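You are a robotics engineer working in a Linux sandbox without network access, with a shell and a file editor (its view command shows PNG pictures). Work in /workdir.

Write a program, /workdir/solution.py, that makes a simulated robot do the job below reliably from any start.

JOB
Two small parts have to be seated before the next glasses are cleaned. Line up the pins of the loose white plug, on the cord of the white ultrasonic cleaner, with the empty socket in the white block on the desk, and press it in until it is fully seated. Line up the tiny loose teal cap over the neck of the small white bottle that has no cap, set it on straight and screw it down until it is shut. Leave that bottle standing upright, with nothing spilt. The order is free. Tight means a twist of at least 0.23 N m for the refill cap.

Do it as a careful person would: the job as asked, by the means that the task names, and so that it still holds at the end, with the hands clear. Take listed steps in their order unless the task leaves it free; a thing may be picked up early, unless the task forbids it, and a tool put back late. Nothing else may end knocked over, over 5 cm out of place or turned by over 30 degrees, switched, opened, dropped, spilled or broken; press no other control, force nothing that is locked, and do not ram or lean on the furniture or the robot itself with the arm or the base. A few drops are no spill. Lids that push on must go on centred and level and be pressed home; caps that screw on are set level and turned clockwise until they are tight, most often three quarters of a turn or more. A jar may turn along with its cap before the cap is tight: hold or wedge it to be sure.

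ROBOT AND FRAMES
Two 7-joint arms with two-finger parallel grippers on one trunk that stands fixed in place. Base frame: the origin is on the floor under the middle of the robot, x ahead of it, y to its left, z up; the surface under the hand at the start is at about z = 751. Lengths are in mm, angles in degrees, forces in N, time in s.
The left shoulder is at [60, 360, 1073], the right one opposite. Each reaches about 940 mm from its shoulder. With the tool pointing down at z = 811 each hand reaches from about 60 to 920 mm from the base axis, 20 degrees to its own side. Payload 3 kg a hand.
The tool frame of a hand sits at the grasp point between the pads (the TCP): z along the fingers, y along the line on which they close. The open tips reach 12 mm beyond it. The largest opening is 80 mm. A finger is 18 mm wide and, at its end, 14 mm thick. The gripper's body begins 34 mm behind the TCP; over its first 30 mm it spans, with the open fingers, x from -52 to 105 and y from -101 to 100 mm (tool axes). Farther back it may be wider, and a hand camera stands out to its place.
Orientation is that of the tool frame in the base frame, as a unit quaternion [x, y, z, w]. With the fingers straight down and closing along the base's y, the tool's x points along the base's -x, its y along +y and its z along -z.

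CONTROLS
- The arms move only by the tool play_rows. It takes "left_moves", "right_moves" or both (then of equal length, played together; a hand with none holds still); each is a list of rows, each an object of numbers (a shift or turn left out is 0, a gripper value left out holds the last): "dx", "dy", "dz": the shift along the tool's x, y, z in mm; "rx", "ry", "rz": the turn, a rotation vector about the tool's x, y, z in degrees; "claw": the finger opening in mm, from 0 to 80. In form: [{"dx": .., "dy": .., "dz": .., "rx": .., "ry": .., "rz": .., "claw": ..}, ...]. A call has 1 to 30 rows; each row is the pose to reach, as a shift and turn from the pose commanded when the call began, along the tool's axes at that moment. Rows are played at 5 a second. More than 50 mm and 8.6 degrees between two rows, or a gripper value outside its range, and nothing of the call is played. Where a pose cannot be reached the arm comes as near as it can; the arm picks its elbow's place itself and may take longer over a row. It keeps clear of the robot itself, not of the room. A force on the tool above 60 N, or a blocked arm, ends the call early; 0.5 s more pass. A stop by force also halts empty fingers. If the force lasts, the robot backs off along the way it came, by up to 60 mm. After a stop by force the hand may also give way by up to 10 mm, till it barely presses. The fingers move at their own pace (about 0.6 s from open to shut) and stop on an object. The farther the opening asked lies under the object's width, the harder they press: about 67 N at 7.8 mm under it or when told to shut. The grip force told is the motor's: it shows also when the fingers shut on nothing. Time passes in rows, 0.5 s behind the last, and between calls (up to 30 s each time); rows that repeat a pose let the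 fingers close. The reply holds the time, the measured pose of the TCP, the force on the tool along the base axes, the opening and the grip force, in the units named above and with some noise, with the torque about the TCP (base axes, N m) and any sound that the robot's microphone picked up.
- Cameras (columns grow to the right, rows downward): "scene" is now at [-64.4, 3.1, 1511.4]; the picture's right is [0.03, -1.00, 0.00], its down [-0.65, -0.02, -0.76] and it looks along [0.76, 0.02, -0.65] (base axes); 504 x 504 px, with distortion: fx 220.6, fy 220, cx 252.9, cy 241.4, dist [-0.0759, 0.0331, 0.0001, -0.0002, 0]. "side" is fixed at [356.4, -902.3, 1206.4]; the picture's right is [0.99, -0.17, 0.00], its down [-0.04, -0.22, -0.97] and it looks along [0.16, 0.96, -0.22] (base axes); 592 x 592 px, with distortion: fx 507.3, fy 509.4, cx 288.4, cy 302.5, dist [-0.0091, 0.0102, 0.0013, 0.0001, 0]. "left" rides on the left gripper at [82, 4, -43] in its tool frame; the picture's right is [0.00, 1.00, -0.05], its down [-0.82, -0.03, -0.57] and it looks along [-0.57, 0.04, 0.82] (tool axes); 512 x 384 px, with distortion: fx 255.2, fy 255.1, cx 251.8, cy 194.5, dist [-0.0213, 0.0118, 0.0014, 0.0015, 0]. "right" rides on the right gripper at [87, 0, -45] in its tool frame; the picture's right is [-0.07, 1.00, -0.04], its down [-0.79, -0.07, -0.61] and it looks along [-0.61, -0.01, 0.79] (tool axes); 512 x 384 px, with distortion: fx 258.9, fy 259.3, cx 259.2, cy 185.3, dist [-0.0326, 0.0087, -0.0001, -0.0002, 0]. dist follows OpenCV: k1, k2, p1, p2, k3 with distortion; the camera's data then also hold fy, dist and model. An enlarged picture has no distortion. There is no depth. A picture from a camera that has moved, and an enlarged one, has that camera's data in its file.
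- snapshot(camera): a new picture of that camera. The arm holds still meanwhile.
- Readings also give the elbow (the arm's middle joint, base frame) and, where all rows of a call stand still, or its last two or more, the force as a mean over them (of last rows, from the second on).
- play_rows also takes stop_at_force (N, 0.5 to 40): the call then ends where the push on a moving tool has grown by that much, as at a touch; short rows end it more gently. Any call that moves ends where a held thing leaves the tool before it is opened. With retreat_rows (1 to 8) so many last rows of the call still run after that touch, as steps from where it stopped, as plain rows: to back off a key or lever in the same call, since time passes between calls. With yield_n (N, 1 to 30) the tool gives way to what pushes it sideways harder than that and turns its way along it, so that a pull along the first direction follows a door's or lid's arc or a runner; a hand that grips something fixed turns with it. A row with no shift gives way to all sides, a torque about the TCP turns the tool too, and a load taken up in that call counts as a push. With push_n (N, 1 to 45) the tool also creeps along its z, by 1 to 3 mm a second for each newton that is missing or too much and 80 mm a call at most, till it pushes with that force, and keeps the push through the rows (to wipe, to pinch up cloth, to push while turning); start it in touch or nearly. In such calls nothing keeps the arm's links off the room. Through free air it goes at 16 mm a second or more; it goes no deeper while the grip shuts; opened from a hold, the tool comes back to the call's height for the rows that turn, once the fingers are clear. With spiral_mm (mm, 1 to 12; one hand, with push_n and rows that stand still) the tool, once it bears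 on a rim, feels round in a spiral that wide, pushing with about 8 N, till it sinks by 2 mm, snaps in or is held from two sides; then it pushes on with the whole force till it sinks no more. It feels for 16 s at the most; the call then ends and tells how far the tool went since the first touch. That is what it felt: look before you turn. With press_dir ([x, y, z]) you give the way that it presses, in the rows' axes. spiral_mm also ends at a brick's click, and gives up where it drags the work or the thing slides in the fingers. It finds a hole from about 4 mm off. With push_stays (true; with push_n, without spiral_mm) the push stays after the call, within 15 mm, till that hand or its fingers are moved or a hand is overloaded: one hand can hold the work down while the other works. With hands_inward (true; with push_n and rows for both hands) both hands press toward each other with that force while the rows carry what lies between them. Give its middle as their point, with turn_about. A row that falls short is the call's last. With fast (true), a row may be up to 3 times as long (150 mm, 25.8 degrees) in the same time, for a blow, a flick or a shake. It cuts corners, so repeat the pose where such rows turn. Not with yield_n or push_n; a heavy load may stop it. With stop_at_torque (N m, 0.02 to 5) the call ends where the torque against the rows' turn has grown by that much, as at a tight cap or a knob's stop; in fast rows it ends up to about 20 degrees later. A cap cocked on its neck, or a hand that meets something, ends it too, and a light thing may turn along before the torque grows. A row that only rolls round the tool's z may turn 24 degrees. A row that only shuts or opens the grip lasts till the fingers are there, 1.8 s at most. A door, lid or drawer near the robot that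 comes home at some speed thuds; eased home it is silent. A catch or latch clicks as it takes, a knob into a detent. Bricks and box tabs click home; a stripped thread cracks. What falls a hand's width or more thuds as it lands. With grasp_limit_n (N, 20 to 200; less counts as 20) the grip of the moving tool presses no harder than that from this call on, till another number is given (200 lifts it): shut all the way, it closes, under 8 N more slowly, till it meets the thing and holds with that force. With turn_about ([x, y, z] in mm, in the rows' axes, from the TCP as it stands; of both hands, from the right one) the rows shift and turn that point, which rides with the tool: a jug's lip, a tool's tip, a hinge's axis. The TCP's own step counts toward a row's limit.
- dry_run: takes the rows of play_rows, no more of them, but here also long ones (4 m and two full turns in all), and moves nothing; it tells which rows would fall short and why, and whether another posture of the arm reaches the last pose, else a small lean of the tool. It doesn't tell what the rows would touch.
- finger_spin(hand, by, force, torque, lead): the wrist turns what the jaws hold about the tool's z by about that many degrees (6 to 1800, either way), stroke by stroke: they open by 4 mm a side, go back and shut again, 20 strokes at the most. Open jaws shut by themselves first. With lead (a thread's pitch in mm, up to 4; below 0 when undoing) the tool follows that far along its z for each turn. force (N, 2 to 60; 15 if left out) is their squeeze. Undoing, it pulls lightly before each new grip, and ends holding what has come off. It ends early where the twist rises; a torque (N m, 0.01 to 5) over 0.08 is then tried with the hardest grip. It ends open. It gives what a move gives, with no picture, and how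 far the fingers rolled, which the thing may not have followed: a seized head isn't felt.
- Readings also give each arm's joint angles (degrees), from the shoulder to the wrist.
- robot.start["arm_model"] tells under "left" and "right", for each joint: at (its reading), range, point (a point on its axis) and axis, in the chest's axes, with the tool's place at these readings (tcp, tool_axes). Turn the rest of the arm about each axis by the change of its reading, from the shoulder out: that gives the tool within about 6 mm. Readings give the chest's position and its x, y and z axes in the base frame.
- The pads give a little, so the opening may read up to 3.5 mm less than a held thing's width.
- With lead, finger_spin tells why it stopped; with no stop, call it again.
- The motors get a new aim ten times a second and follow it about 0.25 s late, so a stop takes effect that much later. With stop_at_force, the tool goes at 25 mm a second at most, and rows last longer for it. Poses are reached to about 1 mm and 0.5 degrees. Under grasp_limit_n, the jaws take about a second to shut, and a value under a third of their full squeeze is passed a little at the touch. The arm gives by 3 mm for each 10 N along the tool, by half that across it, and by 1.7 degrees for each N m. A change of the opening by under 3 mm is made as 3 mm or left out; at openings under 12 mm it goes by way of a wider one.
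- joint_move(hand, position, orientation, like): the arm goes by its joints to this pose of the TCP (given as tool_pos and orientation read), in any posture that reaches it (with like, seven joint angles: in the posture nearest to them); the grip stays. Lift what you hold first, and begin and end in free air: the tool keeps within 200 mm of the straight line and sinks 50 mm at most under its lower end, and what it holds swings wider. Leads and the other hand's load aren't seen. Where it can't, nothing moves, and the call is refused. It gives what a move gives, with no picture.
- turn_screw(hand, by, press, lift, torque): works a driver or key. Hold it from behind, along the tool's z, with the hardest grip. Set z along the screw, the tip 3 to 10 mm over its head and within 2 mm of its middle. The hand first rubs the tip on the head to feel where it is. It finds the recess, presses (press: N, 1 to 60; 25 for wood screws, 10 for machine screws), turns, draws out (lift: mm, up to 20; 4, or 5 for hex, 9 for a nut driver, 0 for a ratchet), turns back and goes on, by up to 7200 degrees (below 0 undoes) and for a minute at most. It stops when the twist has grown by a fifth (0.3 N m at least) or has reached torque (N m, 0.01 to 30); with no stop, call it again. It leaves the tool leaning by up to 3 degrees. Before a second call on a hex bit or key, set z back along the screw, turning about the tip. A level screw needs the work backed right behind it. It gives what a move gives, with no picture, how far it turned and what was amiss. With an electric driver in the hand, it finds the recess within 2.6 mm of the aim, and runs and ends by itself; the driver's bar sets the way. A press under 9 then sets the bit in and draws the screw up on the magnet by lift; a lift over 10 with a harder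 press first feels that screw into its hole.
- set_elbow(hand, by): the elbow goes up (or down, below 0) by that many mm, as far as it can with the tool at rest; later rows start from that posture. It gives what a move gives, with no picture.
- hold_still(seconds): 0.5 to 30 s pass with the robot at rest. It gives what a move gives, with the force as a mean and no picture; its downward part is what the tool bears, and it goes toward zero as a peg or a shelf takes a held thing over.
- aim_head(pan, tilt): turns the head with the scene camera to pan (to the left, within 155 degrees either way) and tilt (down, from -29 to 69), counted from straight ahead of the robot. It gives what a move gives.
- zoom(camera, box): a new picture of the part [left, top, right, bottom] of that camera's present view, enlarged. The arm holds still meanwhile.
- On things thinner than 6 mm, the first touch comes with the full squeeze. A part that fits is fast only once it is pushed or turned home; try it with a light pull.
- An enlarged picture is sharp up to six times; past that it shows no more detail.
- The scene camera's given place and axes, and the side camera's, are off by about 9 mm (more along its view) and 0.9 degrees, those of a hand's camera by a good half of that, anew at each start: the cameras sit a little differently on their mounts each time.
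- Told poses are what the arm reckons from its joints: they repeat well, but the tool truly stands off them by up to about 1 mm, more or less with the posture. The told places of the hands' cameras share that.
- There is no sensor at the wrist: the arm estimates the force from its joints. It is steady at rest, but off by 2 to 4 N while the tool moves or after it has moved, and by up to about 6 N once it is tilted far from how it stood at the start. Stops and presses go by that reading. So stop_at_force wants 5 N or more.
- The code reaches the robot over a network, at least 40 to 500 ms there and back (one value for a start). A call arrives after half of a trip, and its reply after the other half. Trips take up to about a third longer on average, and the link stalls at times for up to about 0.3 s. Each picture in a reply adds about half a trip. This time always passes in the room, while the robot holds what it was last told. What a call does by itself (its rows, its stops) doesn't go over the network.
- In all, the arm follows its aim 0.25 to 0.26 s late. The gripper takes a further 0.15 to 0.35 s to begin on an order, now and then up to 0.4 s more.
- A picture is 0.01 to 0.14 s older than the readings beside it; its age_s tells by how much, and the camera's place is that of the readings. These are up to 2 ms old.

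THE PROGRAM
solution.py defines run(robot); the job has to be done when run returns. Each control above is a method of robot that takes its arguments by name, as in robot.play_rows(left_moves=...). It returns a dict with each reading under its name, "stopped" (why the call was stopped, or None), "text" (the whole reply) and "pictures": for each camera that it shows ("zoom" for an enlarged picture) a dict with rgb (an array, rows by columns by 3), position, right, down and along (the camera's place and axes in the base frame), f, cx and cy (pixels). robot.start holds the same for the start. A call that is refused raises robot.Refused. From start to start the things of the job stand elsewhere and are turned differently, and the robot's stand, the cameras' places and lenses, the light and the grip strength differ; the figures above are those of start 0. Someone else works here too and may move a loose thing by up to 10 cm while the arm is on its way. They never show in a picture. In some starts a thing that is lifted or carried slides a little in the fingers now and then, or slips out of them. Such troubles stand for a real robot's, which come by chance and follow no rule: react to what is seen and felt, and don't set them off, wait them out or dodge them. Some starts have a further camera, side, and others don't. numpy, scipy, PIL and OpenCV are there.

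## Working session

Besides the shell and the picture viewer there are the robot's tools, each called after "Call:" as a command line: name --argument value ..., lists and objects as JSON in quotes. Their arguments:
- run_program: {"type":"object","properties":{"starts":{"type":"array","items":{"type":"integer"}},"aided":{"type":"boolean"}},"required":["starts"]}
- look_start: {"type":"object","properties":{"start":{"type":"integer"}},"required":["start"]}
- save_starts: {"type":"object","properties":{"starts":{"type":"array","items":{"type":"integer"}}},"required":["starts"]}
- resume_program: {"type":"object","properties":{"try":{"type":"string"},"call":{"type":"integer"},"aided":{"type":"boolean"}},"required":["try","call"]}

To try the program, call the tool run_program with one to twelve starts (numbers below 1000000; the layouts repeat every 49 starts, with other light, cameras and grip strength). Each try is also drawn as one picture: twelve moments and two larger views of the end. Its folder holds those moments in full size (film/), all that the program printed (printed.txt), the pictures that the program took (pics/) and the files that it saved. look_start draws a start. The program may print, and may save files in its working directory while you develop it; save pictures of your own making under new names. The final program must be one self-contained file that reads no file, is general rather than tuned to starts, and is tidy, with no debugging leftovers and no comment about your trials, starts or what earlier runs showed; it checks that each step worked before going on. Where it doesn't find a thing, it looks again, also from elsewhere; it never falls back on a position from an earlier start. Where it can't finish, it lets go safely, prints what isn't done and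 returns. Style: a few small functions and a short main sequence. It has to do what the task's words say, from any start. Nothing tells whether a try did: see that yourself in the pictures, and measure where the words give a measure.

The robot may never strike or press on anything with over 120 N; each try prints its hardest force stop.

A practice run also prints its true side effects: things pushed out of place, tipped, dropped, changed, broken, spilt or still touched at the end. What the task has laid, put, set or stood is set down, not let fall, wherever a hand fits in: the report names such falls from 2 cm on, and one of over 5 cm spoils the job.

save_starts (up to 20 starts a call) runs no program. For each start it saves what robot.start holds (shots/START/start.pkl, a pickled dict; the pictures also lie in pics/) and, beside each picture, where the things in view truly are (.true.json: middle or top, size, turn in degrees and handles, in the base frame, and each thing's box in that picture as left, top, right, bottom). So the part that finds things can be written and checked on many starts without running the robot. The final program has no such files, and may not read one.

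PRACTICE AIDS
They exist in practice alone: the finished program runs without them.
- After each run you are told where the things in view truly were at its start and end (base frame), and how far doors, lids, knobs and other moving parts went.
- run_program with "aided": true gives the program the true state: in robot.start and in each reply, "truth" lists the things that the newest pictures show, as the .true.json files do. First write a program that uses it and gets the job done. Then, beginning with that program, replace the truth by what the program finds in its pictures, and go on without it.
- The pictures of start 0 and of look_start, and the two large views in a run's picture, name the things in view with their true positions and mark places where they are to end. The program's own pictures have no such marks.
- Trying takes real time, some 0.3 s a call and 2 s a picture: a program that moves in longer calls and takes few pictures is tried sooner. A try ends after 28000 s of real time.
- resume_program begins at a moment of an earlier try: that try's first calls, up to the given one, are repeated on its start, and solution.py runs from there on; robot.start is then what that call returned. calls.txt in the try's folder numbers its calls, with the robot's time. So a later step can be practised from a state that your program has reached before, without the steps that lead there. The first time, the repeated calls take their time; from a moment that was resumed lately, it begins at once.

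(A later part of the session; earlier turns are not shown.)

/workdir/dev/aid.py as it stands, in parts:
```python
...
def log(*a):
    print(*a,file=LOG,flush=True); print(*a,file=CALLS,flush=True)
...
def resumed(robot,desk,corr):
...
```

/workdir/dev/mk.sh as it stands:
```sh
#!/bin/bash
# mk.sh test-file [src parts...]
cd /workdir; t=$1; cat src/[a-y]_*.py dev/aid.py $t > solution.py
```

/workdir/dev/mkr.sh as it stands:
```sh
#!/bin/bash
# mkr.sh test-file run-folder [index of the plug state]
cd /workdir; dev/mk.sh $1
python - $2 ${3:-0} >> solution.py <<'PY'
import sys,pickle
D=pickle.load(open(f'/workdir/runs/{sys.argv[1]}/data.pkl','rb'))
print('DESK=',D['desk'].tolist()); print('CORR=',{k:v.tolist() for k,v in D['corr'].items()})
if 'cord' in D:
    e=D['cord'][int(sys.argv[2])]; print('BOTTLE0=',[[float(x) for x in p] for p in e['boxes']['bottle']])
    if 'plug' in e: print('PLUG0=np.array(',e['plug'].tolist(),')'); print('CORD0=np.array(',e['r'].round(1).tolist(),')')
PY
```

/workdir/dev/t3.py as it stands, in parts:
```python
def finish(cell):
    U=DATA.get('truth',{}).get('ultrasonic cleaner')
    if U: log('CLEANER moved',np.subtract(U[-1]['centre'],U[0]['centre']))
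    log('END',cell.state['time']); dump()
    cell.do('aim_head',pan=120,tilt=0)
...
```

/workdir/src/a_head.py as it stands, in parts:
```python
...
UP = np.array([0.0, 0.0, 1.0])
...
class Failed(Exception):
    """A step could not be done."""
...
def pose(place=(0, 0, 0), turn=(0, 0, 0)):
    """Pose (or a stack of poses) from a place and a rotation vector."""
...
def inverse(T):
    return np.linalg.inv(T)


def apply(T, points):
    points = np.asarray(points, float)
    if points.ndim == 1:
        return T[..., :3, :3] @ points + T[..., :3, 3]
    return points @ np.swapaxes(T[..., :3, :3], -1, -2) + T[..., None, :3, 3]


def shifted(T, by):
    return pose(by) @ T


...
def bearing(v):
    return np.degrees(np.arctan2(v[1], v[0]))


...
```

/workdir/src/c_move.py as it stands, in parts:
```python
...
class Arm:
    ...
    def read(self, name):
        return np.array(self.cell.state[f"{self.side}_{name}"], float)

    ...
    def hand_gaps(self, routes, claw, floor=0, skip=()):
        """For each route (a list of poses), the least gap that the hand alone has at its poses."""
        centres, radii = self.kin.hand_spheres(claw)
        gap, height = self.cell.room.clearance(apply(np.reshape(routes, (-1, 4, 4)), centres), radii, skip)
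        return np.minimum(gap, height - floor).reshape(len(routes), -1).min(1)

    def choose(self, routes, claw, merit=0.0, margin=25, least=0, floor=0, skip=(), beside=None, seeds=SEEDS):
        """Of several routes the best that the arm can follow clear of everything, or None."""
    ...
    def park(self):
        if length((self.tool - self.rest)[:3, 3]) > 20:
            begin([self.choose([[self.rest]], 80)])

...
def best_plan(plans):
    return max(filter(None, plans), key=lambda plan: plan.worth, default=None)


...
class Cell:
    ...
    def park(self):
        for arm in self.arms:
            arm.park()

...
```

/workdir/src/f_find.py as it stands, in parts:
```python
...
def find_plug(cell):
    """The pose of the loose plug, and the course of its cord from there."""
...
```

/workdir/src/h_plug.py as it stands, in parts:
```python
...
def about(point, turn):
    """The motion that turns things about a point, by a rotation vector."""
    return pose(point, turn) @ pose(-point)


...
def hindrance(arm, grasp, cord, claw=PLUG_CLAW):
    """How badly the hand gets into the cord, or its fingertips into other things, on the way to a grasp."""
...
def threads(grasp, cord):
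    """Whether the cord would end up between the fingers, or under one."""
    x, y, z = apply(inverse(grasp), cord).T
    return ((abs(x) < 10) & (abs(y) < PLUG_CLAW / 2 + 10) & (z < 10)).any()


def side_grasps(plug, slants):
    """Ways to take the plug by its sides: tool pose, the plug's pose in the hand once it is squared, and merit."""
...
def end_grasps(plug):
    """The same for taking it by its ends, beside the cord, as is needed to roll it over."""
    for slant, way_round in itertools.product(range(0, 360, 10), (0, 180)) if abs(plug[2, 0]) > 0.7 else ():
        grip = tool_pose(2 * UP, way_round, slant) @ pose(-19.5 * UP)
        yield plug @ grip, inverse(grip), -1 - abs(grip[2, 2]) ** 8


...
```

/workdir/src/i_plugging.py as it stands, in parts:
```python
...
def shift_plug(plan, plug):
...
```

Call:
run_program --starts '[18,37,43,0,32,13]' --aided true

```text
start 18: the program crashed; ended at 272 s after 175 calls; force stops 0; side effects: none; picture: runs/045_start18/film.png
truly, at the start (base frame, mm): ultrasonic cleaner plug middle [631.0, 20.0, 764.0], turned -33.0 degrees; socket middle [796.0, -62.0, 822.0], turned -87.0 degrees; refill bottle middle [342.0, 104.0, 794.0], turned -75.0 degrees; keyboard middle [779.0, 270.0, 1032.0], turned -81.0 degrees; cleaner lid middle [587.0, 322.0, 836.0], turned to -0.0 degrees (shut 0.0, open 98.0); cleaner start button middle [529.0, 258.0, 826.0], slid to -0.0 (shut 0.0, open 2.0); ultrasonic cleaner middle [576.0, 321.0, 785.0], turned -87.0 degrees; refill cap middle [507.0, 623.0, 843.0], turned -91.0 degrees; reading glasses middle [730.0, 231.0, 765.0], turned -79.0 degrees; lens brush middle [605.0, 539.0, 750.0], turned 15.0 degrees; monitor screen middle [863.0, 659.0,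 1250.0], turned to -0.0 degrees (shut 0.0, open 15.0); reading glasses right temple middle [799.0, 308.0, 764.0], turned to 0.0 degrees (shut 88.0, open 0.0)
truly, at the end (base frame, mm): ultrasonic cleaner plug middle [777.0, -63.0, 822.0], turned -86.0 degrees; socket middle [796.0, -62.0, 822.0], turned -87.0 degrees; refill bottle middle [342.0, 104.0, 794.0], turned -75.0 degrees; refill cap middle [507.0, 623.0, 843.0], turned -91.0 degrees; empty refill bottle middle [507.0, 623.0, 796.0], turned -91.0 degrees
truly, parts that move: cleaner lid turns from 0 (shut) to 98 (open) degrees: -0 at the start, -0 to -0 on the way, -0 at the end; cleaner start button slides from 0 (shut) to 2 (open) mm: -0 at the start, -0 to -0 on the way, -0 at the end; monitor screen turns from 0 (shut) to 15 (open) degrees: -0 at the start, -0 to -0 on the way, -0 at the end; reading glasses right temple turns from 88 (shut) to 0 (open) degrees: 0 at the start, 0 to 0 on the way, 0 at the end; reading glasses left temple turns from 84 (shut) to 0 (open) degrees: 0 at the start, 0 to 0 on the way, 0 at the end; desk lamp switch slides from 0 (shut) to 2 (open) mm: -0 at the start, -0 to -0 on the way, -0 at the end; top pedestal drawer slides from 0 (shut) to 455 (open) mm: 0 at the start, 0 to 0 on the way, 0 at the end
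plug_in, try 1: the plug did not go home
Traceback (most recent call last):
  File "solution.py", line 1371, in run
    attempt(cell.park); cell.view(cell.room.at(-100,150,40),230); finish(cell)
                                                                  ^^^^^^
NameError: name 'finish' is not defined

start 37: the program did not end by itself; ended at 222 s after 165 calls; force stops 0; side effects: none; picture: runs/045_start37/film.png
truly, at the start (base frame, mm): ultrasonic cleaner plug middle [580.0, 35.0, 760.0], turned -104.0 degrees; socket middle [825.0, -130.0, 819.0], turned -86.0 degrees; refill bottle middle [426.0, 176.0, 791.0], turned 172.0 degrees; keyboard middle [797.0, 194.0, 1027.0], turned -84.0 degrees; cleaner lid middle [614.0, 252.0, 832.0], turned to -0.0 degrees (shut 0.0, open 98.0); cleaner start button middle [556.0, 188.0, 823.0], slid to -0.0 (shut 0.0, open 2.0); ultrasonic cleaner middle [603.0, 251.0, 781.0], turned -86.0 degrees; refill cap middle [535.0, 534.0, 840.0], turned -61.0 degrees; refill cap middle [424.0, -40.0, 746.0], turned -30.0 degrees; ultrasonic cleaner cord middle [589.0, 60.0, 778.0]; empty refill bottle middle [535.0, 534.0, 792.0], turned -61.0 degrees; reading glasses middle [755.0, 162.0, 762.0], turned -78.0 degrees; lens brush middle [627.0, 499.0, 746.0], turned -66.0 degrees
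truly, at the end (base frame, mm): ultrasonic cleaner plug middle [487.0, -471.0, 497.0], turned -85.0 degrees; socket middle [825.0, -130.0, 819.0], turned -86.0 degrees; refill bottle middle [426.0, 176.0, 791.0], turned 172.0 degrees; cleaner lid middle [587.0, -241.0, 831.0], turned to -0.0 degrees (shut 0.0, open 98.0); cleaner start button middle [503.0, -261.0, 821.0], slid to -0.0 (shut 0.0, open 2.0); ultrasonic cleaner middle [578.0, -235.0, 780.0], turned -121.0 degrees; refill cap middle [424.0, -40.0, 746.0], turned -30.0 degrees; reading glasses middle [755.0, 162.0, 762.0], turned -78.0 degrees; refill cap middle [535.0, 534.0, 840.0], turned -61.0 degrees; keyboard middle [797.0, 194.0, 1027.0], turned -84.0 degrees; reading glasses left temple middle [852.0, 118.0, 761.0], turned to 0.0 degrees (shut 84.0, open 0.0); measuring jug middle [337.0, 615.0, 811.0], turned -77.0 degrees; empty refill bottle middle [535.0, 534.0, 792.0], turned -61.0 degrees
truly, parts that move: cleaner lid turns from 0 (shut) to 98 (open) degrees: -0 at the start, -0 to -0 on the way, -0 at the end; cleaner start button slides from 0 (shut) to 2 (open) mm: -0 at the start, -0 to -0 on the way, -0 at the end; reading glasses left temple turns from 84 (shut) to 0 (open) degrees: 0 at the start, 0 to 0 on the way, 0 at the end; reading glasses right temple turns from 88 (shut) to 0 (open) degrees: 0 at the start, 0 to 0 on the way, 0 at the end; monitor screen turns from 0 (shut) to 15 (open) degrees: -0 at the start, -0 to -0 on the way, -0 at the end; desk lamp switch slides from 0 (shut) to 2 (open) mm: -0 at the start, -0 to -0 on the way, -0 at the end; top pedestal drawer slides from 0 (shut) to 455 (open) mm: 0 at the start, 0 to 0 on the way, 0 at the end
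plug_in, try 1: what the hand carried slipped out or got caught

start 43: the program crashed; ended at 314 s after 187 calls; force stops 0; side effects: bath tipped; bath on the floor; bath plug on the floor; picture: runs/045_start43/film.png
truly, at the start (base frame, mm): ultrasonic cleaner plug middle [621.0, -76.0, 780.0], turned -66.0 degrees; socket middle [841.0, -188.0, 837.0], turned -96.0 degrees; refill bottle middle [349.0, -60.0, 809.0], turned 92.0 degrees; cleaner start button middle [627.0, 169.0, 841.0], slid to -0.0 (shut 0.0, open 2.0); cleaner lid middle [694.0, 223.0, 850.0], turned to -0.0 degrees (shut 0.0, open 98.0); keyboard middle [865.0, 136.0, 1047.0], turned -94.0 degrees; ultrasonic cleaner middle [683.0, 224.0, 800.0], turned -96.0 degrees; ultrasonic cleaner cord middle [652.0, -31.0, 785.0]; reading glasses middle [814.0, 111.0, 782.0], turned -88.0 degrees; lens brush middle [744.0, 379.0, 765.0], turned -52.0 degrees; refill cap middle [655.0, 532.0, 858.0], turned -94.0 degrees; refill cap middle [470.0, -45.0, 764.0], turned -80.0 degrees
truly, at the end (base frame, mm): ultrasonic cleaner plug middle [106.0, -687.0, 43.0], turned -85.0 degrees; socket middle [841.0, -188.0, 837.0], turned -96.0 degrees; refill bottle middle [349.0, -60.0, 809.0], turned 92.0 degrees; refill cap middle [655.0, 532.0, 858.0], turned -94.0 degrees; measuring jug middle [534.0, 678.0, 830.0], turned -114.0 degrees
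truly, parts that move: cleaner start button slides from 0 (shut) to 2 (open) mm: -0 at the start, -0 to -0 on the way, -0 at the end; cleaner lid turns from 0 (shut) to 98 (open) degrees: -0 at the start, -0 to -0 on the way, 0 at the end; reading glasses left temple turns from 84 (shut) to 0 (open) degrees: 0 at the start, 0 to 0 on the way, 0 at the end; reading glasses right temple turns from 88 (shut) to 0 (open) degrees: 0 at the start, 0 to 0 on the way, 0 at the end; desk lamp switch slides from 0 (shut) to 2 (open) mm: -0 at the start, -0 to -0 on the way, -0 at the end; top pedestal drawer slides from 0 (shut) to 455 (open) mm: 0 at the start, 0 to 0 on the way, 0 at the end
plug_in, try 1: the pins did not find the holes
plug_in, try 2: the plug was not found
Traceback (most recent call last):
  File "solution.py", line 1371, in run
    attempt(cell.park); cell.view(cell.room.at(-100,150,40),230); finish(cell)
                                                                  ^^^^^^
NameError: name 'finish' is not defined

start 0: the program crashed; ended at 312 s after 208 calls; force stops 0; side effects: none; picture: runs/045_start0/film.png
truly, at the start (base frame, mm): ultrasonic cleaner plug middle [597.0, -12.0, 773.0], turned -139.0 degrees; socket middle [845.0, -198.0, 831.0], turned -86.0 degrees; refill bottle middle [306.0, 183.0, 803.0], turned 168.0 degrees; cleaner lid middle [633.0, 183.0, 845.0], turned to -0.0 degrees (shut 0.0, open 98.0); keyboard middle [834.0, 110.0, 1041.0], turned -95.0 degrees; cleaner start button middle [576.0, 119.0, 835.0], slid to -0.0 (shut 0.0, open 2.0); refill cap middle [555.0, 468.0, 852.0], turned -111.0 degrees; ultrasonic cleaner middle [622.0, 183.0, 794.0], turned -86.0 degrees; ultrasonic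 cleaner cord middle [656.0, 1.0, 804.0]; refill cap middle [455.0, -96.0, 759.0], turned -89.0 degrees
truly, at the end (base frame, mm): ultrasonic cleaner plug middle [831.0, -199.0, 831.0], turned -86.0 degrees; socket middle [845.0, -198.0, 831.0], turned -86.0 degrees; refill bottle middle [306.0, 183.0, 803.0], turned 168.0 degrees; refill cap middle [555.0, 468.0, 852.0], turned -111.0 degrees; measuring jug middle [382.0, 492.0, 824.0], turned -65.0 degrees; empty refill bottle middle [555.0, 468.0, 805.0], turned -111.0 degrees
truly, parts that move: cleaner lid turns from 0 (shut) to 98 (open) degrees: -0 at the start, -0 to -0 on the way, -0 at the end; cleaner start button slides from 0 (shut) to 2 (open) mm: -0 at the start, -0 to -0 on the way, -0 at the end; reading glasses left temple turns from 84 (shut) to 0 (open) degrees: 0 at the start, 0 to 0 on the way, 0 at the end; desk lamp switch slides from 0 (shut) to 2 (open) mm: -0 at the start, -0 to -0 on the way, -0 at the end; reading glasses right temple turns from 88 (shut) to 0 (open) degrees: 0 at the start, 0 to 0 on the way, 0 at the end; monitor screen turns from 0 (shut) to 15 (open) degrees: -0 at the start, -0 to -0 on the way, -0 at the end; top pedestal drawer slides from 0 (shut) to 455 (open) mm: 0 at the start, 0 to 0 on the way, 0 at the end
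plug_in, try 1: the fingers missed what they should take
Traceback (most recent call last):
  File "solution.py", line 1371, in run
    attempt(cell.park); cell.view(cell.room.at(-100,150,40),230); finish(cell)
                                                                  ^^^^^^
NameError: name 'finish' is not defined

start 32: the program crashed; ended at 177 s after 130 calls; force stops 0; side effects: none; picture: runs/045_start32/film.png
truly, at the start (base frame, mm): ultrasonic cleaner plug middle [708.0, -14.0, 774.0], turned -153.0 degrees; socket middle [951.0, -277.0, 837.0], turned -96.0 degrees; refill bottle middle [553.0, 68.0, 809.0], turned -103.0 degrees; cleaner start button middle [736.0, 80.0, 841.0], slid to -0.0 (shut 0.0, open 2.0); cleaner lid middle [803.0, 134.0, 850.0], turned to -0.0 degrees (shut 0.0, open 98.0); keyboard middle [979.0, 37.0, 1046.0], turned -91.0 degrees; ultrasonic cleaner middle [792.0, 135.0, 799.0], turned -96.0 degrees; refill cap middle [590.0, -137.0, 764.0], turned -72.0 degrees; ultrasonic cleaner cord middle [766.0, -30.0, 824.0]; refill cap middle [777.0, 437.0, 858.0], turned -81.0 degrees; lens brush middle [850.0, 306.0, 764.0], turned -40.0 degrees
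truly, at the end (base frame, mm): ultrasonic cleaner plug middle [708.0, -14.0, 774.0], turned -153.0 degrees; socket middle [951.0, -277.0, 837.0], turned -96.0 degrees; refill bottle middle [553.0, 68.0, 809.0], turned -103.0 degrees; measuring jug middle [619.0, 561.0, 829.0], turned -139.0 degrees
truly, parts that move: cleaner start button slides from 0 (shut) to 2 (open) mm: -0 at the start, -0 to -0 on the way, -0 at the end; cleaner lid turns from 0 (shut) to 98 (open) degrees: -0 at the start, -0 to -0 on the way, -0 at the end; reading glasses left temple turns from 84 (shut) to 0 (open) degrees: 0 at the start, 0 to 0 on the way, 0 at the end; desk lamp switch slides from 0 (shut) to 2 (open) mm: -0 at the start, -0 to -0 on the way, -0 at the end; top pedestal drawer slides from 0 (shut) to 455 (open) mm: 0 at the start, 0 to 0 on the way, 0 at the end; reading glasses right temple turns from 88 (shut) to 0 (open) degrees: 0 at the start, 0 to 0 on the way, 0 at the end
plug_in, try 1: no plan
plug_in, try 2: no plan
Traceback (most recent call last):
  File "solution.py", line 1371, in run
    attempt(cell.park); cell.view(cell.room.at(-100,150,40),230); finish(cell)
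                                                                  ^^^^^^
NameError: name 'finish' is not defined

start 13: the program crashed; ended at 206 s after 150 calls; force stops 0; side effects: none; picture: runs/045_start13/film.png
truly, at the start (base frame, mm): ultrasonic cleaner plug middle [746.0, -56.0, 762.0], turned -43.0 degrees; socket middle [909.0, -231.0, 821.0], turned -93.0 degrees; refill bottle middle [535.0, 182.0, 793.0], turned -49.0 degrees; refill cap middle [527.0, -88.0, 748.0], turned -54.0 degrees; cleaner start button middle [679.0, 116.0, 825.0], slid to -0.0 (shut 0.0, open 2.0); cleaner lid middle [743.0, 173.0, 834.0], turned to -0.0 degrees (shut 0.0, open 98.0); refill cap middle [680.0, 480.0, 842.0], turned -110.0 degrees; ultrasonic cleaner middle [732.0, 174.0, 784.0], turned -93.0 degrees; empty refill bottle middle [680.0, 480.0, 795.0], turned -110.0 degrees; ultrasonic cleaner cord middle [749.0, -59.0, 771.0]; measuring jug middle [547.0, 569.0, 814.0], turned -93.0 degrees; lens brush middle [749.0, 375.0, 749.0], turned -54.0 degrees
truly, at the end (base frame, mm): ultrasonic cleaner plug middle [892.0, -229.0, 821.0], turned -95.0 degrees; socket middle [909.0, -231.0, 821.0], turned -93.0 degrees; refill bottle middle [535.0, 182.0, 793.0], turned -49.0 degrees; measuring jug middle [547.0, 569.0, 814.0], turned -93.0 degrees
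truly, parts that move: cleaner start button slides from 0 (shut) to 2 (open) mm: -0 at the start, -0 to -0 on the way, -0 at the end; cleaner lid turns from 0 (shut) to 98 (open) degrees: -0 at the start, -0 to -0 on the way, -0 at the end; reading glasses left temple turns from 84 (shut) to 0 (open) degrees: 0 at the start, 0 to 0 on the way, 0 at the end; reading glasses right temple turns from 88 (shut) to 0 (open) degrees: 0 at the start, 0 to 0 on the way, 0 at the end; computer power button slides from 0 (shut) to 2 (open) mm: -0 at the start, -0 to -0 on the way, -0 at the end; top pedestal drawer slides from 0 (shut) to 455 (open) mm: 0 at the start, 0 to 0 on the way, 0 at the end
Traceback (most recent call last):
  File "solution.py", line 1371, in run
    attempt(cell.park); cell.view(cell.room.at(-100,150,40),230); finish(cell)
                                                                  ^^^^^^
NameError: name 'finish' is not defined
```

```bash
cd /workdir; head -4 dev/t3.py; python - <<'EOF'
s=open('/workdir/dev/t3.py').read(); i=s.index('def run')
open('/workdir/dev/aid.py','a').write(s[:i]); open('/workdir/dev/t3.py','w').write(s[i:])
EOF
for k in 13 18 43; do echo "== $k"; sed -n '/plan_plugging/,$p' runs/045_start$k/log.txt | grep -v "^   #" | cut -c1-230 | head -42; done
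```

```text
def finish(cell):
    U=DATA.get('truth',{}).get('ultrasonic cleaner')
    if U: log('CLEANER moved',np.subtract(U[-1]['centre'],U[0]['centre']))
    log('END',cell.state['time']); dump()
== 13
#96 plan_plugging Plan(0.75 right [  -3.   58.   39.   74.  -37.   60. -175.] [ 878.5 -229.1  824.5] z[ 0.9  -0.05 -0.44] h-3)  
NOTE thr 0 slant 26
  confirm plug 0.89 [0.66 0.32 1.76] [ 0.82 -0.84  0.49]
  confirm plug 0.81 [-0.01 -0.32  1.39] [ 1.72 -0.97  1.14]
  in hand 0.94 [-0.42 -0.43  1.02] [ 2.76  1.12 -0.39]
  near 160.6 [852.7, -228.5, 825.3] F [-0.8, 0.5, -1.0] gap 36.0 ([868.0, -229.0, 820.0], -93.0, 91) ([909.0, -231.0, 821.0], -93.0, 90)
  touch 7.1 163.6 [872.6, -228.3, 826.0] F [-7.3, -0.4, 0.5] gap 36.0 ([888.0, -229.0, 821.0], -93.0, 91)
  in 6.3 164.4 [873.4, -228.5, 825.9] F [-12.1, -1.3, 1.1] gap 36.0 ([889.0, -229.0, 821.0], -93.0, 91)
#130 insert_plug   
  press with right [ 801.4 -225.1  822.4] z[ 0.99 -0.05 -0.09] h-3
  touch 5.6 180.4 [853.7, -228.4, 822.3] F [-2.2, 0.1, 0.8] gap 0.3 ([888.0, -229.0, 821.0], -94.0, 89)
  press 18 3.0 183.3 [856.4, -227.9, 822.3] F [-18.2, -1.2, 4.5] gap 0.3 ([891.0, -229.0, 821.0], -94.0, 89)
  press 30 2.1 186.3 [857.3, -227.9, 822.3] F [-29.8, -0.9, 6.9] gap 0.3 ([891.0, -229.0, 821.0], -95.0, 89)
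  press 40 1.6 189.3 [857.8, -227.9, 822.2] F [-38.9, -2.0, 9.1] gap 0.3 ([892.0, -229.0, 821.0], -95.0, 89)
  press 45 1.2 192.3 [858.2, -228.1, 822.2] F [-44.5, -2.9, 10.3] gap 0.3 ([892.0, -229.0, 821.0], -94.0, 89)
  after 195.0 [818.3, -225.8, 823.6] F [-0.7, -1.2, -0.3] gap 0.3 ([892.0, -229.0, 821.0], -95.0, 89) ([909.0, -231.0, 821.0], -93.0, 90)
#142 press_plug   
#149 socket_is_empty False  
== 18
#97 plan_plugging Plan(1.63 left [ 27.  36.   7. 100. -18.  46. -77.] [765.6 -63.3 824. ] z[ 0.98  0.06 -0.17] h3)  
NOTE thr 1 slant 10
  confirm plug 0.92 [-0.8  -0.77 -2.66] [-2.45 -2.73  0.92]
  confirm plug 0.89 [-0.47 -1.04 -1.01] [-1.59 -0.51  0.09]
  in hand 0.84 [ 0.52  0.58 -0.8 ] [ 1.19  0.01 -0.04]
  near 176.2 [737.9, -64.3, 822.8] F [-4.8, 0.6, -3.0] gap 35.1 ([756.0, -64.0, 822.0], -87.0, 90) ([796.0, -62.0, 822.0], -87.0, 90)
  touch 11.1 179.2 [753.7, -63.7, 823.7] F [-0.8, 0.0, -2.8] gap 35.1 ([771.0, -63.0, 822.0], -87.0, 90)
  in 8.3 180.8 [756.6, -64.0, 823.8] F [-10.9, 2.4, -1.0] gap 35.1 ([774.0, -63.0, 822.0], -86.0, 90)
#130 insert_plug   
  press with left [689.2 -68.  823.8] z[ 0.99  0.06 -0.09] h3
  touch 7.8 194.4 [739.3, -65.1, 823.8] F [-3.8, 0.0, -1.5] gap 0.0 ([774.0, -63.0, 822.0], -86.0, 92)
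  press 18 4.6 197.4 [742.5, -65.4, 824.1] F [-19.7, -0.2, 2.8] gap 0.0 ([777.0, -63.0, 822.0], -85.0, 91)
  press 30 4.1 200.4 [743.1, -65.8, 824.1] F [-29.9, 3.5, 5.0] gap 0.0 ([777.0, -63.0, 822.0], -85.0, 91)
  press 40 3.9 203.5 [743.3, -65.9, 824.1] F [-40.4, 7.0, 7.4] gap 0.0 ([777.0, -63.0, 822.0], -85.0, 91)
  press 45 3.9 206.5 [743.3, -65.9, 824.2] F [-45.2, 7.3, 8.1] gap 0.0 ([777.0, -63.0, 822.0], -85.0, 91)
  after 209.3 [707.8, -65.7, 824.3] F [-1.9, 0.4, -1.3] gap 0.0 ([777.0, -63.0, 822.0], -85.0, 91) ([796.0, -62.0, 822.0], -87.0, 90)
#140 press_plug FAILED the plug did not go home
TROUBLE plug_in the plug did not go home
#150 measure Fit(1.00 [345.1 102.2 742.7] z[0. 0. 1.] h180) bottle scene 
#151 find_bottle [345.08 102.17 742.74] | False  
#152 socket_is_empty False  
  press with right [689.2 -68.  823.8] z[ 0.99  0.06 -0.09] h3
  touch 4.7 245.7 [742.4, -64.7, 823.6] F [-2.9, 1.7, -2.6] gap 0.0 ([777.0, -63.0, 822.0], -85.0, 91)
  press 18 4.3 248.7 [742.8, -64.5, 823.6] F [-17.7, -1.7, 1.3] gap 0.0 ([777.0, -63.0, 822.0], -85.0, 91)
  press 30 4.0 251.8 [743.1, -63.9, 823.6] F [-31.0, -4.3, 6.0] gap 0.0 ([777.0, -63.0, 822.0], -86.0, 91)
  press 40 3.6 254.8 [743.4, -63.7, 823.5] F [-41.3, -6.1, 8.8] gap 0.0 ([778.0, -63.0, 822.0], -86.0, 91)
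  press 45 3.5 257.8 [743.5, -63.6, 823.5] F [-44.0, -6.3, 10.0] gap 0.0 ([778.0, -63.0, 822.0], -86.0, 91)
  after 260.6 [707.4, -68.2, 824.6] F [1.5, 4.2, -0.9] gap 0.0 ([777.0, -63.0, 822.0], -86.0, 91) ([796.0, -62.0, 822.0], -87.0, 90)
#167 press_plug   
#174 socket_is_empty False  
== 43
#91 plan_plugging Plan(1.36 right [   1.   38.   28.   97.  -14.   58. -159.] [ 809.8 -186.1  839.5] z[ 0.98 -0.1  -0.17] h-6)  
NOTE thr 1 slant 10
  confirm plug 0.95 [1.82 0.05 2.02] [ 1.13 -0.48 -0.42]
  confirm plug 0.88 [ 1.97 -0.12  2.01] [ 1.39 -1.63  0.43]
  in hand 0.56 [-0.48  3.13  2.85] [ 1.11 -0.44  0.43]
  near 172.8 [786.1, -184.1, 836.1] F [-1.1, 1.0, -0.4] gap 40.2 ([803.0, -187.0, 832.0], -97.0, 88) ([841.0, -188.0, 837.0], -96.0, 90)
  touch 21.4 174.8 [791.3, -184.2, 835.9] F [-2.9, 1.9, 0.1] gap 40.2 ([808.0, -187.0, 832.0], -97.0, 88)
  spiral 20.9 192.0 [791.7, -185.6, 840.7] F [-8.3, 6.2, 1.7] gap 39.7 ([808.0, -188.0, 837.0], -95.0, 87)
  in hand 0.58 [ 0.12 -0.74  0.34] [-0.34 -0.15  0.39]
  near 198.4 [786.5, -183.4, 837.3] F [-0.3, 1.2, 1.3] gap 39.4 ([803.0, -186.0, 833.0], -95.0, 87) ([841.0, -188.0, 837.0], -96.0, 90)
  touch 21.4 200.2 [791.6, -184.6, 837.3] F [-1.5, 0.4, -0.3] gap 39.4 ([808.0, -187.0, 833.0], -95.0, 87)
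  spiral 21.7 217.2 [791.5, -182.8, 837.1] F [-6.9, 0.5, -1.4] gap 39.4 ([808.0, -185.0, 833.0], -95.0, 86)
  in hand 0.63 [-0.18  0.33  0.07] [ 1.15 -0.07  0.4 ]
  near 223.4 [785.9, -184.2, 836.3] F [0.2, 1.0, 1.3] gap 39.2 ([803.0, -186.0, 832.0], -94.0, 85) ([841.0, -188.0, 837.0], -96.0, 90)
  touch 21.5 225.3 [791.5, -185.1, 836.3] F [-0.1, 1.2, 0.5] gap 39.2 ([808.0, -187.0, 832.0], -95.0, 85)
  spiral 21.4 239.9 [791.2, -189.6, 828.0] F [-9.1, 0.0, 2.2] gap 38.9 ([808.0, -192.0, 823.0], -95.0, 85)
#142 insert_plug FAILED the pins did not find the holes
TROUBLE plug_in the pins did not find the holes
#149 measure Fit(0.96 [350.5 -61.5 758.2] z[0. 0. 1.] h180) bottle scene 
#150 find_bottle [350.55 -61.5  758.25] | False  
#151 socket_is_empty True  
#164 spot_plug [ 523.21 -207.97  771.05]  
#182 spot_plug [ 526.17 -203.02  770.92]  
#182 fit_plug Fit(0.25 [ 531.4 -205.4  773.3] z[-0.21 -0.41 -0.89] h159) n4 sc 14 
#182 find_plug FAILED the plug was not found
TROUBLE plug_in the plug was not found
```

View /workdir/runs/045_start37/film.png

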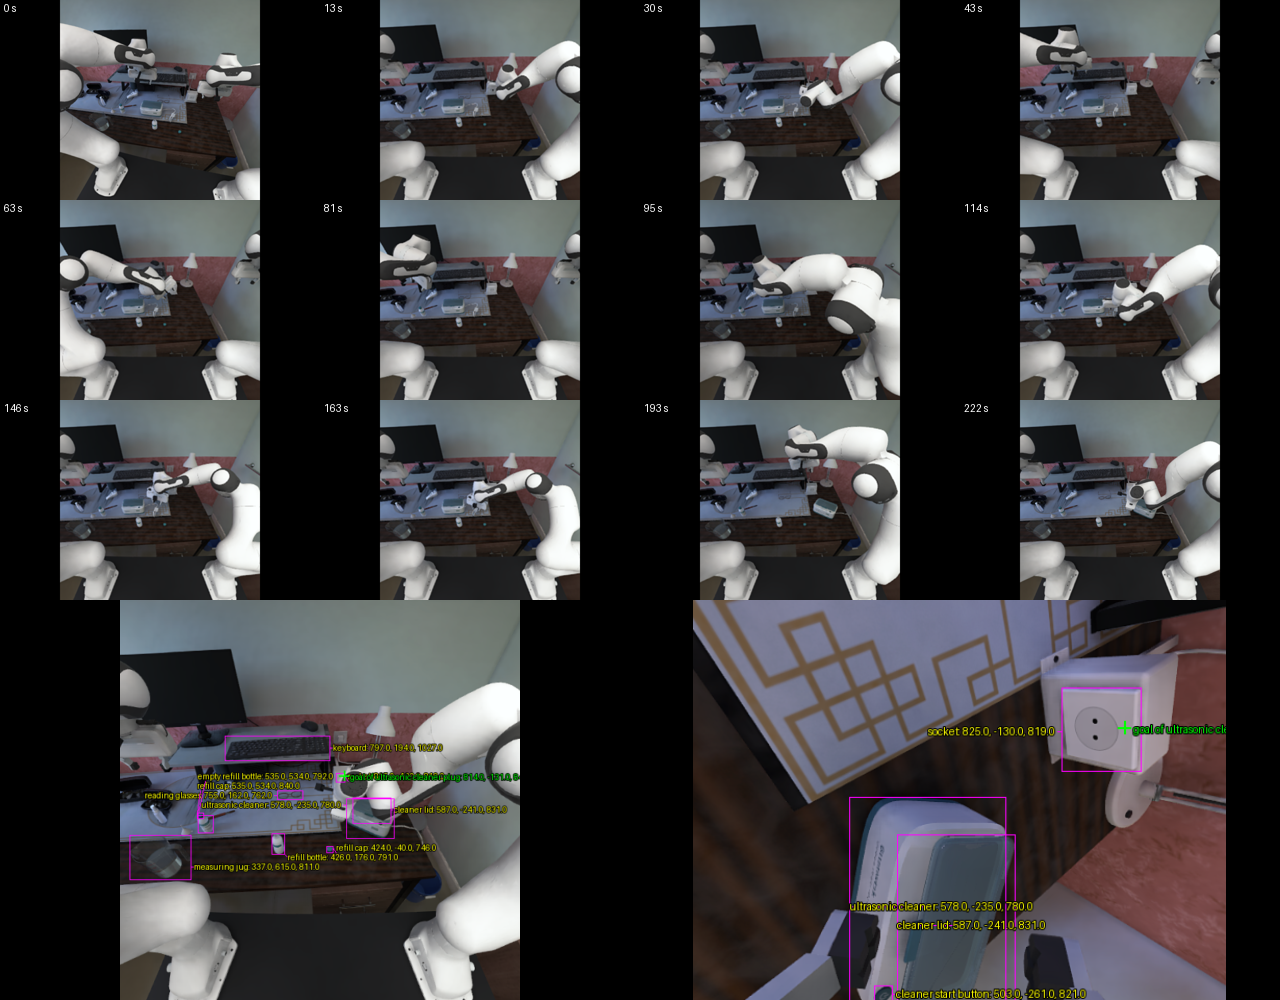

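```bash
cd /workdir && ls runs/045_start13/film runs/045_start13/pics | tail -32 | tr '\n' ' '; python - <<'EOF'
import cv2,glob,numpy as np
ims=[]
for k in (13,18,0):
    f=sorted(glob.glob(f'/workdir/runs/045_start{k}/pics/*.png'))
    ims.append(np.hstack([cv2.resize(cv2.imread(x),(450,450)) for x in f[-2:]]))
cv2.imwrite('/tmp/m.png',np.vstack(ims))
EOF
sed -n '/plan_plugging/,$p' runs/045_start37/long.txt | cut -c1-200 | sed -n '8,40p'; sed -n '/plan_plugging/,$p' runs/045_start0/log.txt | cut -c1-200 | tail -22
```

```text
076_zoom.json 076_zoom.png 083_zoom.json 083_zoom.png 089_zoom.json 089_zoom.png 093_zoom.json 093_zoom.png 094_zoom.json 094_zoom.png 097_zoom.json 097_zoom.png 098_zoom.json 098_zoom.png 102_zoom.json 102_zoom.png 103_zoom.json 103_zoom.png 106_zoom.json 106_zoom.png 108_zoom.json 108_zoom.png 124_zoom.json 124_zoom.png 131_zoom.json 131_zoom.png 145_zoom.json 145_zoom.png 176_zoom.json 176_zoom.png 177_zoom.json 177_zoom.png    #104 play_ r 146.1 [593.6, 28.6, 847.6] F [-1.5, 0.5, 0.9] Tz -0.01 -0.18 gap 52.0 0.0 [  -6.   54.   50.   92.  -32.   62. -101.]  
   #105 zoom right
  confirm plug 0.83 [ 0.15 -0.29 -0.04] [-0.51  2.46 -0.16]
   #106 play_ r 149.2 [583.4, 32.6, 806.2] F [0.7, 0.7, 1.0] Tz 0.01 0.2 gap 52.0 0.0 [  -5.   57.   48.   93.  -34.   57. -101.] {'stop_at_force': 12} 
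   #107 play_ r 150.8 [584.6, 32.6, 805.9] F [-0.8, 1.5, 1.2] Tz 0.01 0.12 gap 52.0 0.1 [  -5.   57.   48.   93.  -34.   57. -100.]  
   #108 play_ r 152.0 [583.9, 32.7, 805.6] F [-0.3, 0.8, -0.3] Tz 0.0 0.04 gap 52.0 0.1 [  -4.   58.   48.   92.  -34.   58. -101.]  
   #109 play_ r 153.2 [583.4, 32.2, 805.8] F [1.3, 0.6, 0.2] Tz -0.01 0.14 gap 52.0 0.1 [  -5.   57.   48.   93.  -34.   57. -100.]  
   #110 play_ r 154.5 [584.7, 31.9, 806.0] F [-0.1, -0.8, 0.6] Tz -0.01 -0.06 gap 52.0 0.0 [  -5.   57.   48.   93.  -34.   57. -100.]  
   #111 zoom right
  confirm plug 0.84 [ 1.21 -0.75  0.39] [0.64 2.33 0.21]
   #112 play_ r 157.0 [576.8, 34.5, 774.9] F [-0.3, 0.7, 1.5] Tz -0.03 0.29 gap 52.0 0.1 [  -3.   60.   46.   93.  -35.   55. -100.] {'stop_at_force': 12} 
   #113 play_ r 157.8 [577.7, 34.3, 775.3] F [-1.3, 0.0, 1.5] Tz -0.03 0.14 gap 52.0 0.1 [  -3.   60.   46.   92.  -35.   55. -100.]  
   #114 play_ r 159.1 [577.5, 34.3, 774.2] F [0.6, 1.0, 2.4] Tz -0.03 0.08 gap 52.0 0.0 [ -3.  60.  46.  93. -36.  54. -99.]  
   #115 play_ r 160.3 [578.1, 35.4, 775.1] F [0.2, 1.0, 1.0] Tz -0.02 0.14 gap 52.0 0.1 [  -3.   60.   46.   92.  -35.   55. -100.]  
   #116 play_ r 161.6 [577.8, 33.7, 774.8] F [-0.4, -0.6, 2.9] Tz -0.05 0.06 gap 52.0 0.1 [  -4.   60.   46.   93.  -36.   54. -100.]  
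   #117 play_ r 163.4 [577.5, 33.9, 775.2] F [-0.8, 0.1, 3.2] Tz -0.05 0.05 gap 36.0 36.0 [  -4.   60.   46.   93.  -36.   54. -100.]  
   #118 play_ r 164.6 [575.9, 35.4, 793.6] F [-0.1, 0.3, -1.5] Tz -0.05 0.02 gap 36.0 35.8 [ -4.  58.  47.  93. -34.  56. -99.]  
   #119 play_ r 166.7 [567.5, -36.8, 823.4] F [0.2, 1.9, -2.2] Tz 0.08 0.15 gap 36.0 36.8 [-12.  43.  46. 113. -45.  44. -92.]  
   #120 play_ r 167.8 [566.4, -36.4, 823.7] F [2.4, 2.6, 0.4] Tz 0.12 0.02 gap 36.0 36.1 [-13.  43.  47. 113. -45.  44. -97.]  
   #121 play_ r 168.8 [566.4, -37.2, 824.0] F [-1.5, 2.5, -1.8] Tz 0.13 0.01 gap 36.0 35.9 [ -13.   44.   48.  113.  -46.   45. -103.]  
   #122 play_ r 169.8 [566.3, -36.7, 823.6] F [0.2, 1.9, -0.9] Tz 0.12 0.05 gap 36.0 35.7 [ -14.   44.   48.  113.  -47.   45. -109.]  
   #123 play_ r 173.3 [745.9, -134.5, 824.0] F [0.1, 2.6, 1.0] Tz 0.07 -0.27 gap 0.0 27.6 [  -6.   47.   25.   98. -125.   21.  -61.]  ['stopped in row 15 (right hand): the held thing left the tool; t
   #124 play_ r 174.8 [746.0, -134.8, 823.6] F [-0.2, 1.3, 1.2] Tz 0.07 -0.39 gap 52.0 0.1 [  -6.   47.   25.   98. -126.   21.  -61.]  
   #125 play_ r 176.6 [694.8, -138.1, 870.2] F [1.1, 2.3, -1.2] Tz 0.11 -0.44 gap 52.2 0.3 [  -8.   35.   26.  111. -125.   21.  -57.]  
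#125 insert_plug FAILED what the hand carried slipped out or got caught
TROUBLE plug_in what the hand carried slipped out or got caught
   #126 joint r 178.5 [616.6, -183.5, 943.3] F [1.2, 2.6, -1.4] Tz 0.06 -0.3 gap 52.4 0.0 [  -0.   12.   23.  132. -110.   37.  -54.]  
   #127 joint r 179.9 [589.5, -264.4, 1035.2] F [0.9, 3.2, -2.2] Tz -0.02 -0.24 gap 52.2 0.9 [  0.  -3.  23. 138. -86.  54. -50.]  
   #128 joint r 181.6 [551.5, -351.9, 1091.1] F [-0.2, 2.1, -1.8] Tz -0.02 0.02 gap 52.0 0.1 [ -2.  -5.  20. 128. -52.  77. -40.]  
   #129 joint r 183.1 [477.0, -426.0, 1128.0] F [-0.4, 1.2, 2.3] Tz -0.02 0.13 gap 52.0 0.1 [ -5. -12.   7. 123. -22.  90. -24.]  ['heard: thud']
   #130 joint r 184.8 [399.8, -480.2, 1200.0] F [0.7, 1.4, 1.2] Tz 0.1 -0.01 gap 52.0 0.1 [-10. -36.  -7. 134.  -4.  82. -15.]  
   #131 zoom scene
   #132 zoom scene
#150 find_plug [600.4  18.9 779.9] z[0.13 0.66 0.74] h26 | arr(120, 3)  (10s)
#155 unwinding -292.71 off -66 score 80 cleaner [622.0, 183.0, 794.0] 
#155 plan_plugging Plan(0.98 right [ 14.  34.  20. 107.   0.  37. -72.] [ 818.  -200.5  836.6] z[ 0.64  0.04 -0.77] h4)  
NOTE thr 0 slant 50
  confirm plug 0.95 [ 0.41  0.22 -0.31] [ 0.48 -0.19 -0.16]
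  confirm plug 0.95 [ 0.44  1.42 -1.33] [ 1.51 -0.71  0.22]
  in hand 0.6 [ 0.09 -1.23 -3.18] [ 0.12 -0.16  0.19]
  near 250.8 [788.0, -201.6, 838.2] F [-0.1, 1.6, -1.9] gap 38.9 ([805.0, -203.0, 831.0], -94.0, 90) ([845.0, -198.0, 831.0], -86.0, 90)
  touch 20.1 252.8 [794.7, -201.8, 837.0] F [-1.0, 1.9, -0.2] gap 38.9 ([811.0, -203.0, 830.0], -94.0, 90)
   #185 play_ r 266.4 [801.6, -197.6, 839.2] F [-1.0, 2.1, -1.9] Tz 0.02 -0.04 gap 37.9 62.6 [   8.   48.   -2.   95.  -54.   -3. -120.] {'push_n': 15, 'spiral_mm': 5} ['the right tool went since the 
  spiral 13.1 266.4 [801.6, -197.6, 839.2] F [-1.0, 2.1, -1.9] gap 37.9 ([818.0, -198.0, 832.0], -93.0, 88)
  in 12.7 268.1 [802.1, -197.8, 839.2] F [-0.8, 0.7, -1.4] gap 37.8 ([818.0, -198.0, 832.0], -92.0, 88)
#188 insert_plug   
  press with right [ 739.2 -205.7  832.3] z[ 0.99  0.07 -0.09] h4
  touch 13.4 287.7 [783.7, -203.1, 831.8] F [0.1, 4.0, -1.1] gap 0.0 ([819.0, -199.0, 832.0], -91.0, 90)
  press 18 5.4 290.7 [791.8, -204.4, 832.0] F [-17.4, -1.0, 4.0] gap 0.0 ([825.0, -199.0, 832.0], -88.0, 90)
  press 30 4.4 293.7 [792.8, -204.5, 831.7] F [-29.7, -2.0, 5.8] gap 0.0 ([827.0, -199.0, 831.0], -88.0, 90)
   #198 play_ r 296.6 [798.0, -205.4, 831.7] F [-39.4, -5.0, 6.2] Tz 0.01 -0.17 gap 0.0 51.5 [  53.   62.  -43.   98. -155.   45.   23.] {'push_n': 40} ['heard: snap']
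  press 40 -0.7 296.6 [798.0, -205.4, 831.7] F [-39.4, -5.0, 6.2] gap 0.0 ([831.0, -199.0, 831.0], -86.0, 90)
  after 301.6 [754.1, -201.3, 833.5] F [0.6, 3.0, -1.5] gap 0.0 ([831.0, -199.0, 831.0], -86.0, 90) ([845.0, -198.0, 831.0], -86.0, 90)
#201 press_plug   
#207 socket_is_empty False  
```

View /tmp/m.png

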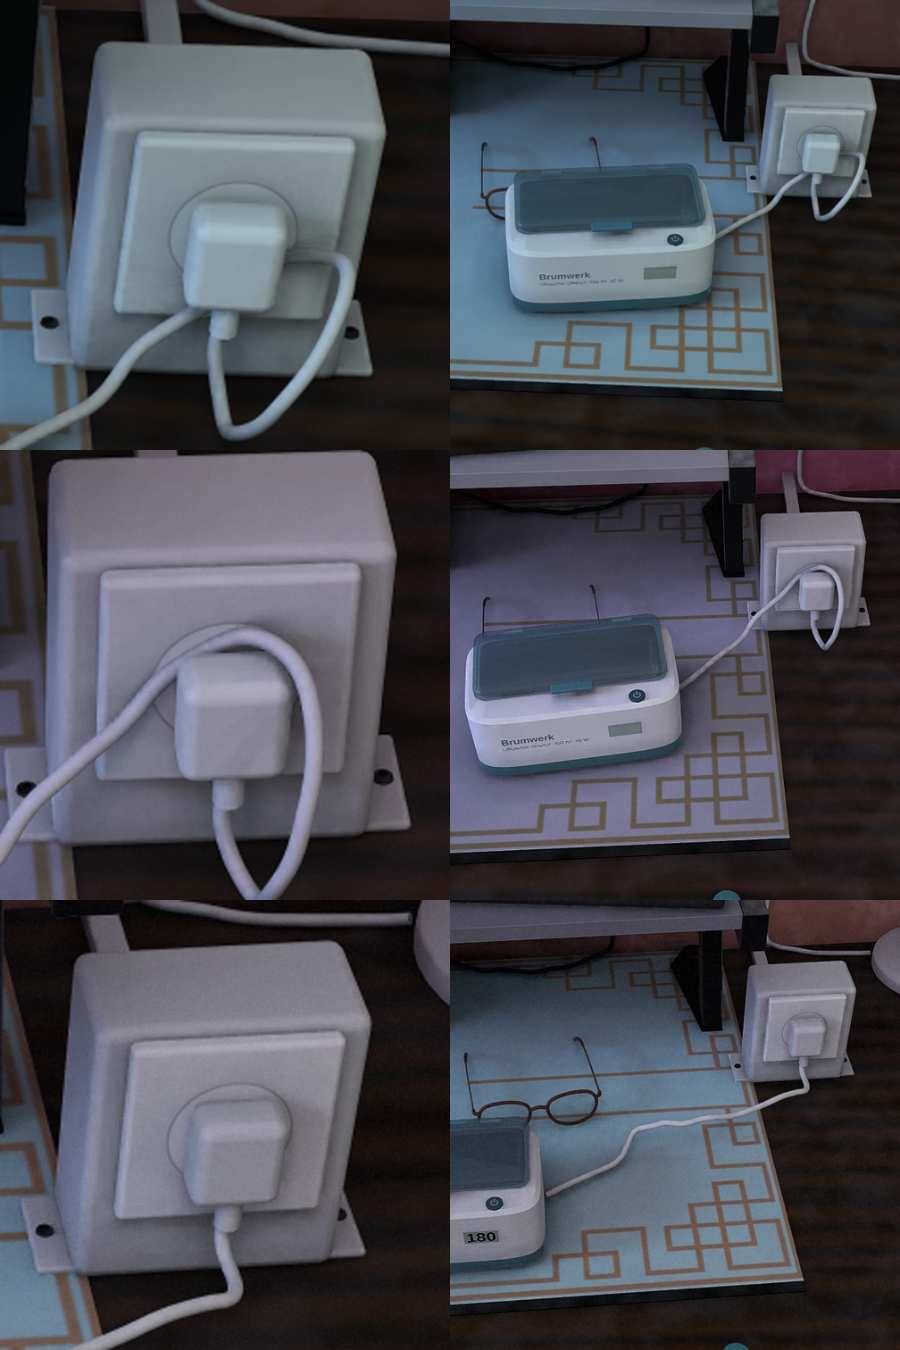

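```bash
cd /workdir && sed -i 's/ if abs(plug\[2, 0\]) > 0.7 else ():/:/' src/h_plug.py && cat > dev/x_lib.py <<'EOF'
def arch(plug,cord):
    c=apply(inverse(plug),cord[:80]); out=[]
    for s in (10,40,60):
        d=c@(0,np.cos(np.radians(s)),-np.sin(np.radians(s))); i=np.nonzero((d[:-1]<0)&(d[1:]>=0))[0]
        out.append('%d/%d'%(c[i[0],0],c[i[0]]@(0,np.sin(np.radians(s)),np.cos(np.radians(s)))) if len(i) else '-')
    return ' '.join(out)
def move_to(cell,plug,cord,target,via=()):
    routes,merits=[],[]
    for grasp,held,merit in (*end_grasps(plug),*side_grasps(plug,range(0,360,10))):
        if grasp[2,2]>0 or threads(grasp,cord) or cell.right.hand_gaps([[grasp]],PLUG_CLAW)[0]<3: continue
        put=target@inverse(held)
        routes.append([grasp@pose(-75*UP),grasp,shifted(grasp,15*UP),*[shifted(v@inverse(held),15*UP) for v in via],shifted(put,15*UP),put,put@pose(-75*UP)])
        merits.append(merit-hindrance(cell.right,grasp,cord)/3)
    p=best_plan(arm.choose(routes,PLUG_CLAW,merits,margin=20,least=3) for arm in cell.arms if routes)
    if not p: raise Failed('no plan')
    shift_plug(p,plug)
def report(tag,plug,cord):
    F=inverse(pose(PLUG0[:3,3],bearing(PLUG0[:3,1])*UP-90*UP)); P=F@plug
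    log('NOTE',tag,'-> at',P[:2,3].round(),'yaw %.0f roll %.0f pitch %.0f'%((bearing(P[:3,1])+90)%360-180,np.degrees(np.arctan2(-P[2,0],P[2,2])),np.degrees(np.arcsin(P[2,1]))),'arch',arch(plug,cord))
def series(robot,variants):
    cell=resumed(robot,DESK,CORR); room=cell.room; room.boxes['bottle']=BOTTLE0
    plug,cord=PLUG0,CORD0; report('start',plug,cord); cell.right.park()
    F=pose(turn=bearing(PLUG0[:3,1])*UP-90*UP)
    for v in variants:
        yaw,dx,dy=v[:3]
        try:
            move_to(cell,plug,cord,shifted(about(PLUG0[:3,3],yaw*UP)@PLUG0,apply(F,(dx,dy,0))))
        except Failed as e: log('NOTE',v,e)
        try: plug,cord=find_plug(cell); cell.right.park(); report(v,plug,cord)
        except Failed as e: log('NOTE',e); break
    finish(cell)
EOF
cat dev/x_lib.py > dev/t7.py; cat >> dev/t7.py <<'EOF'
PLUG_CLAW=56
def run(robot): series(robot,[(50,0,0),(90,0,0),(90,40,0),(90,0,50),(140,20,30),(0,0,0)])
EOF
dev/mkr.sh dev/t7.py 041_start37
```

```text
(no output)
```

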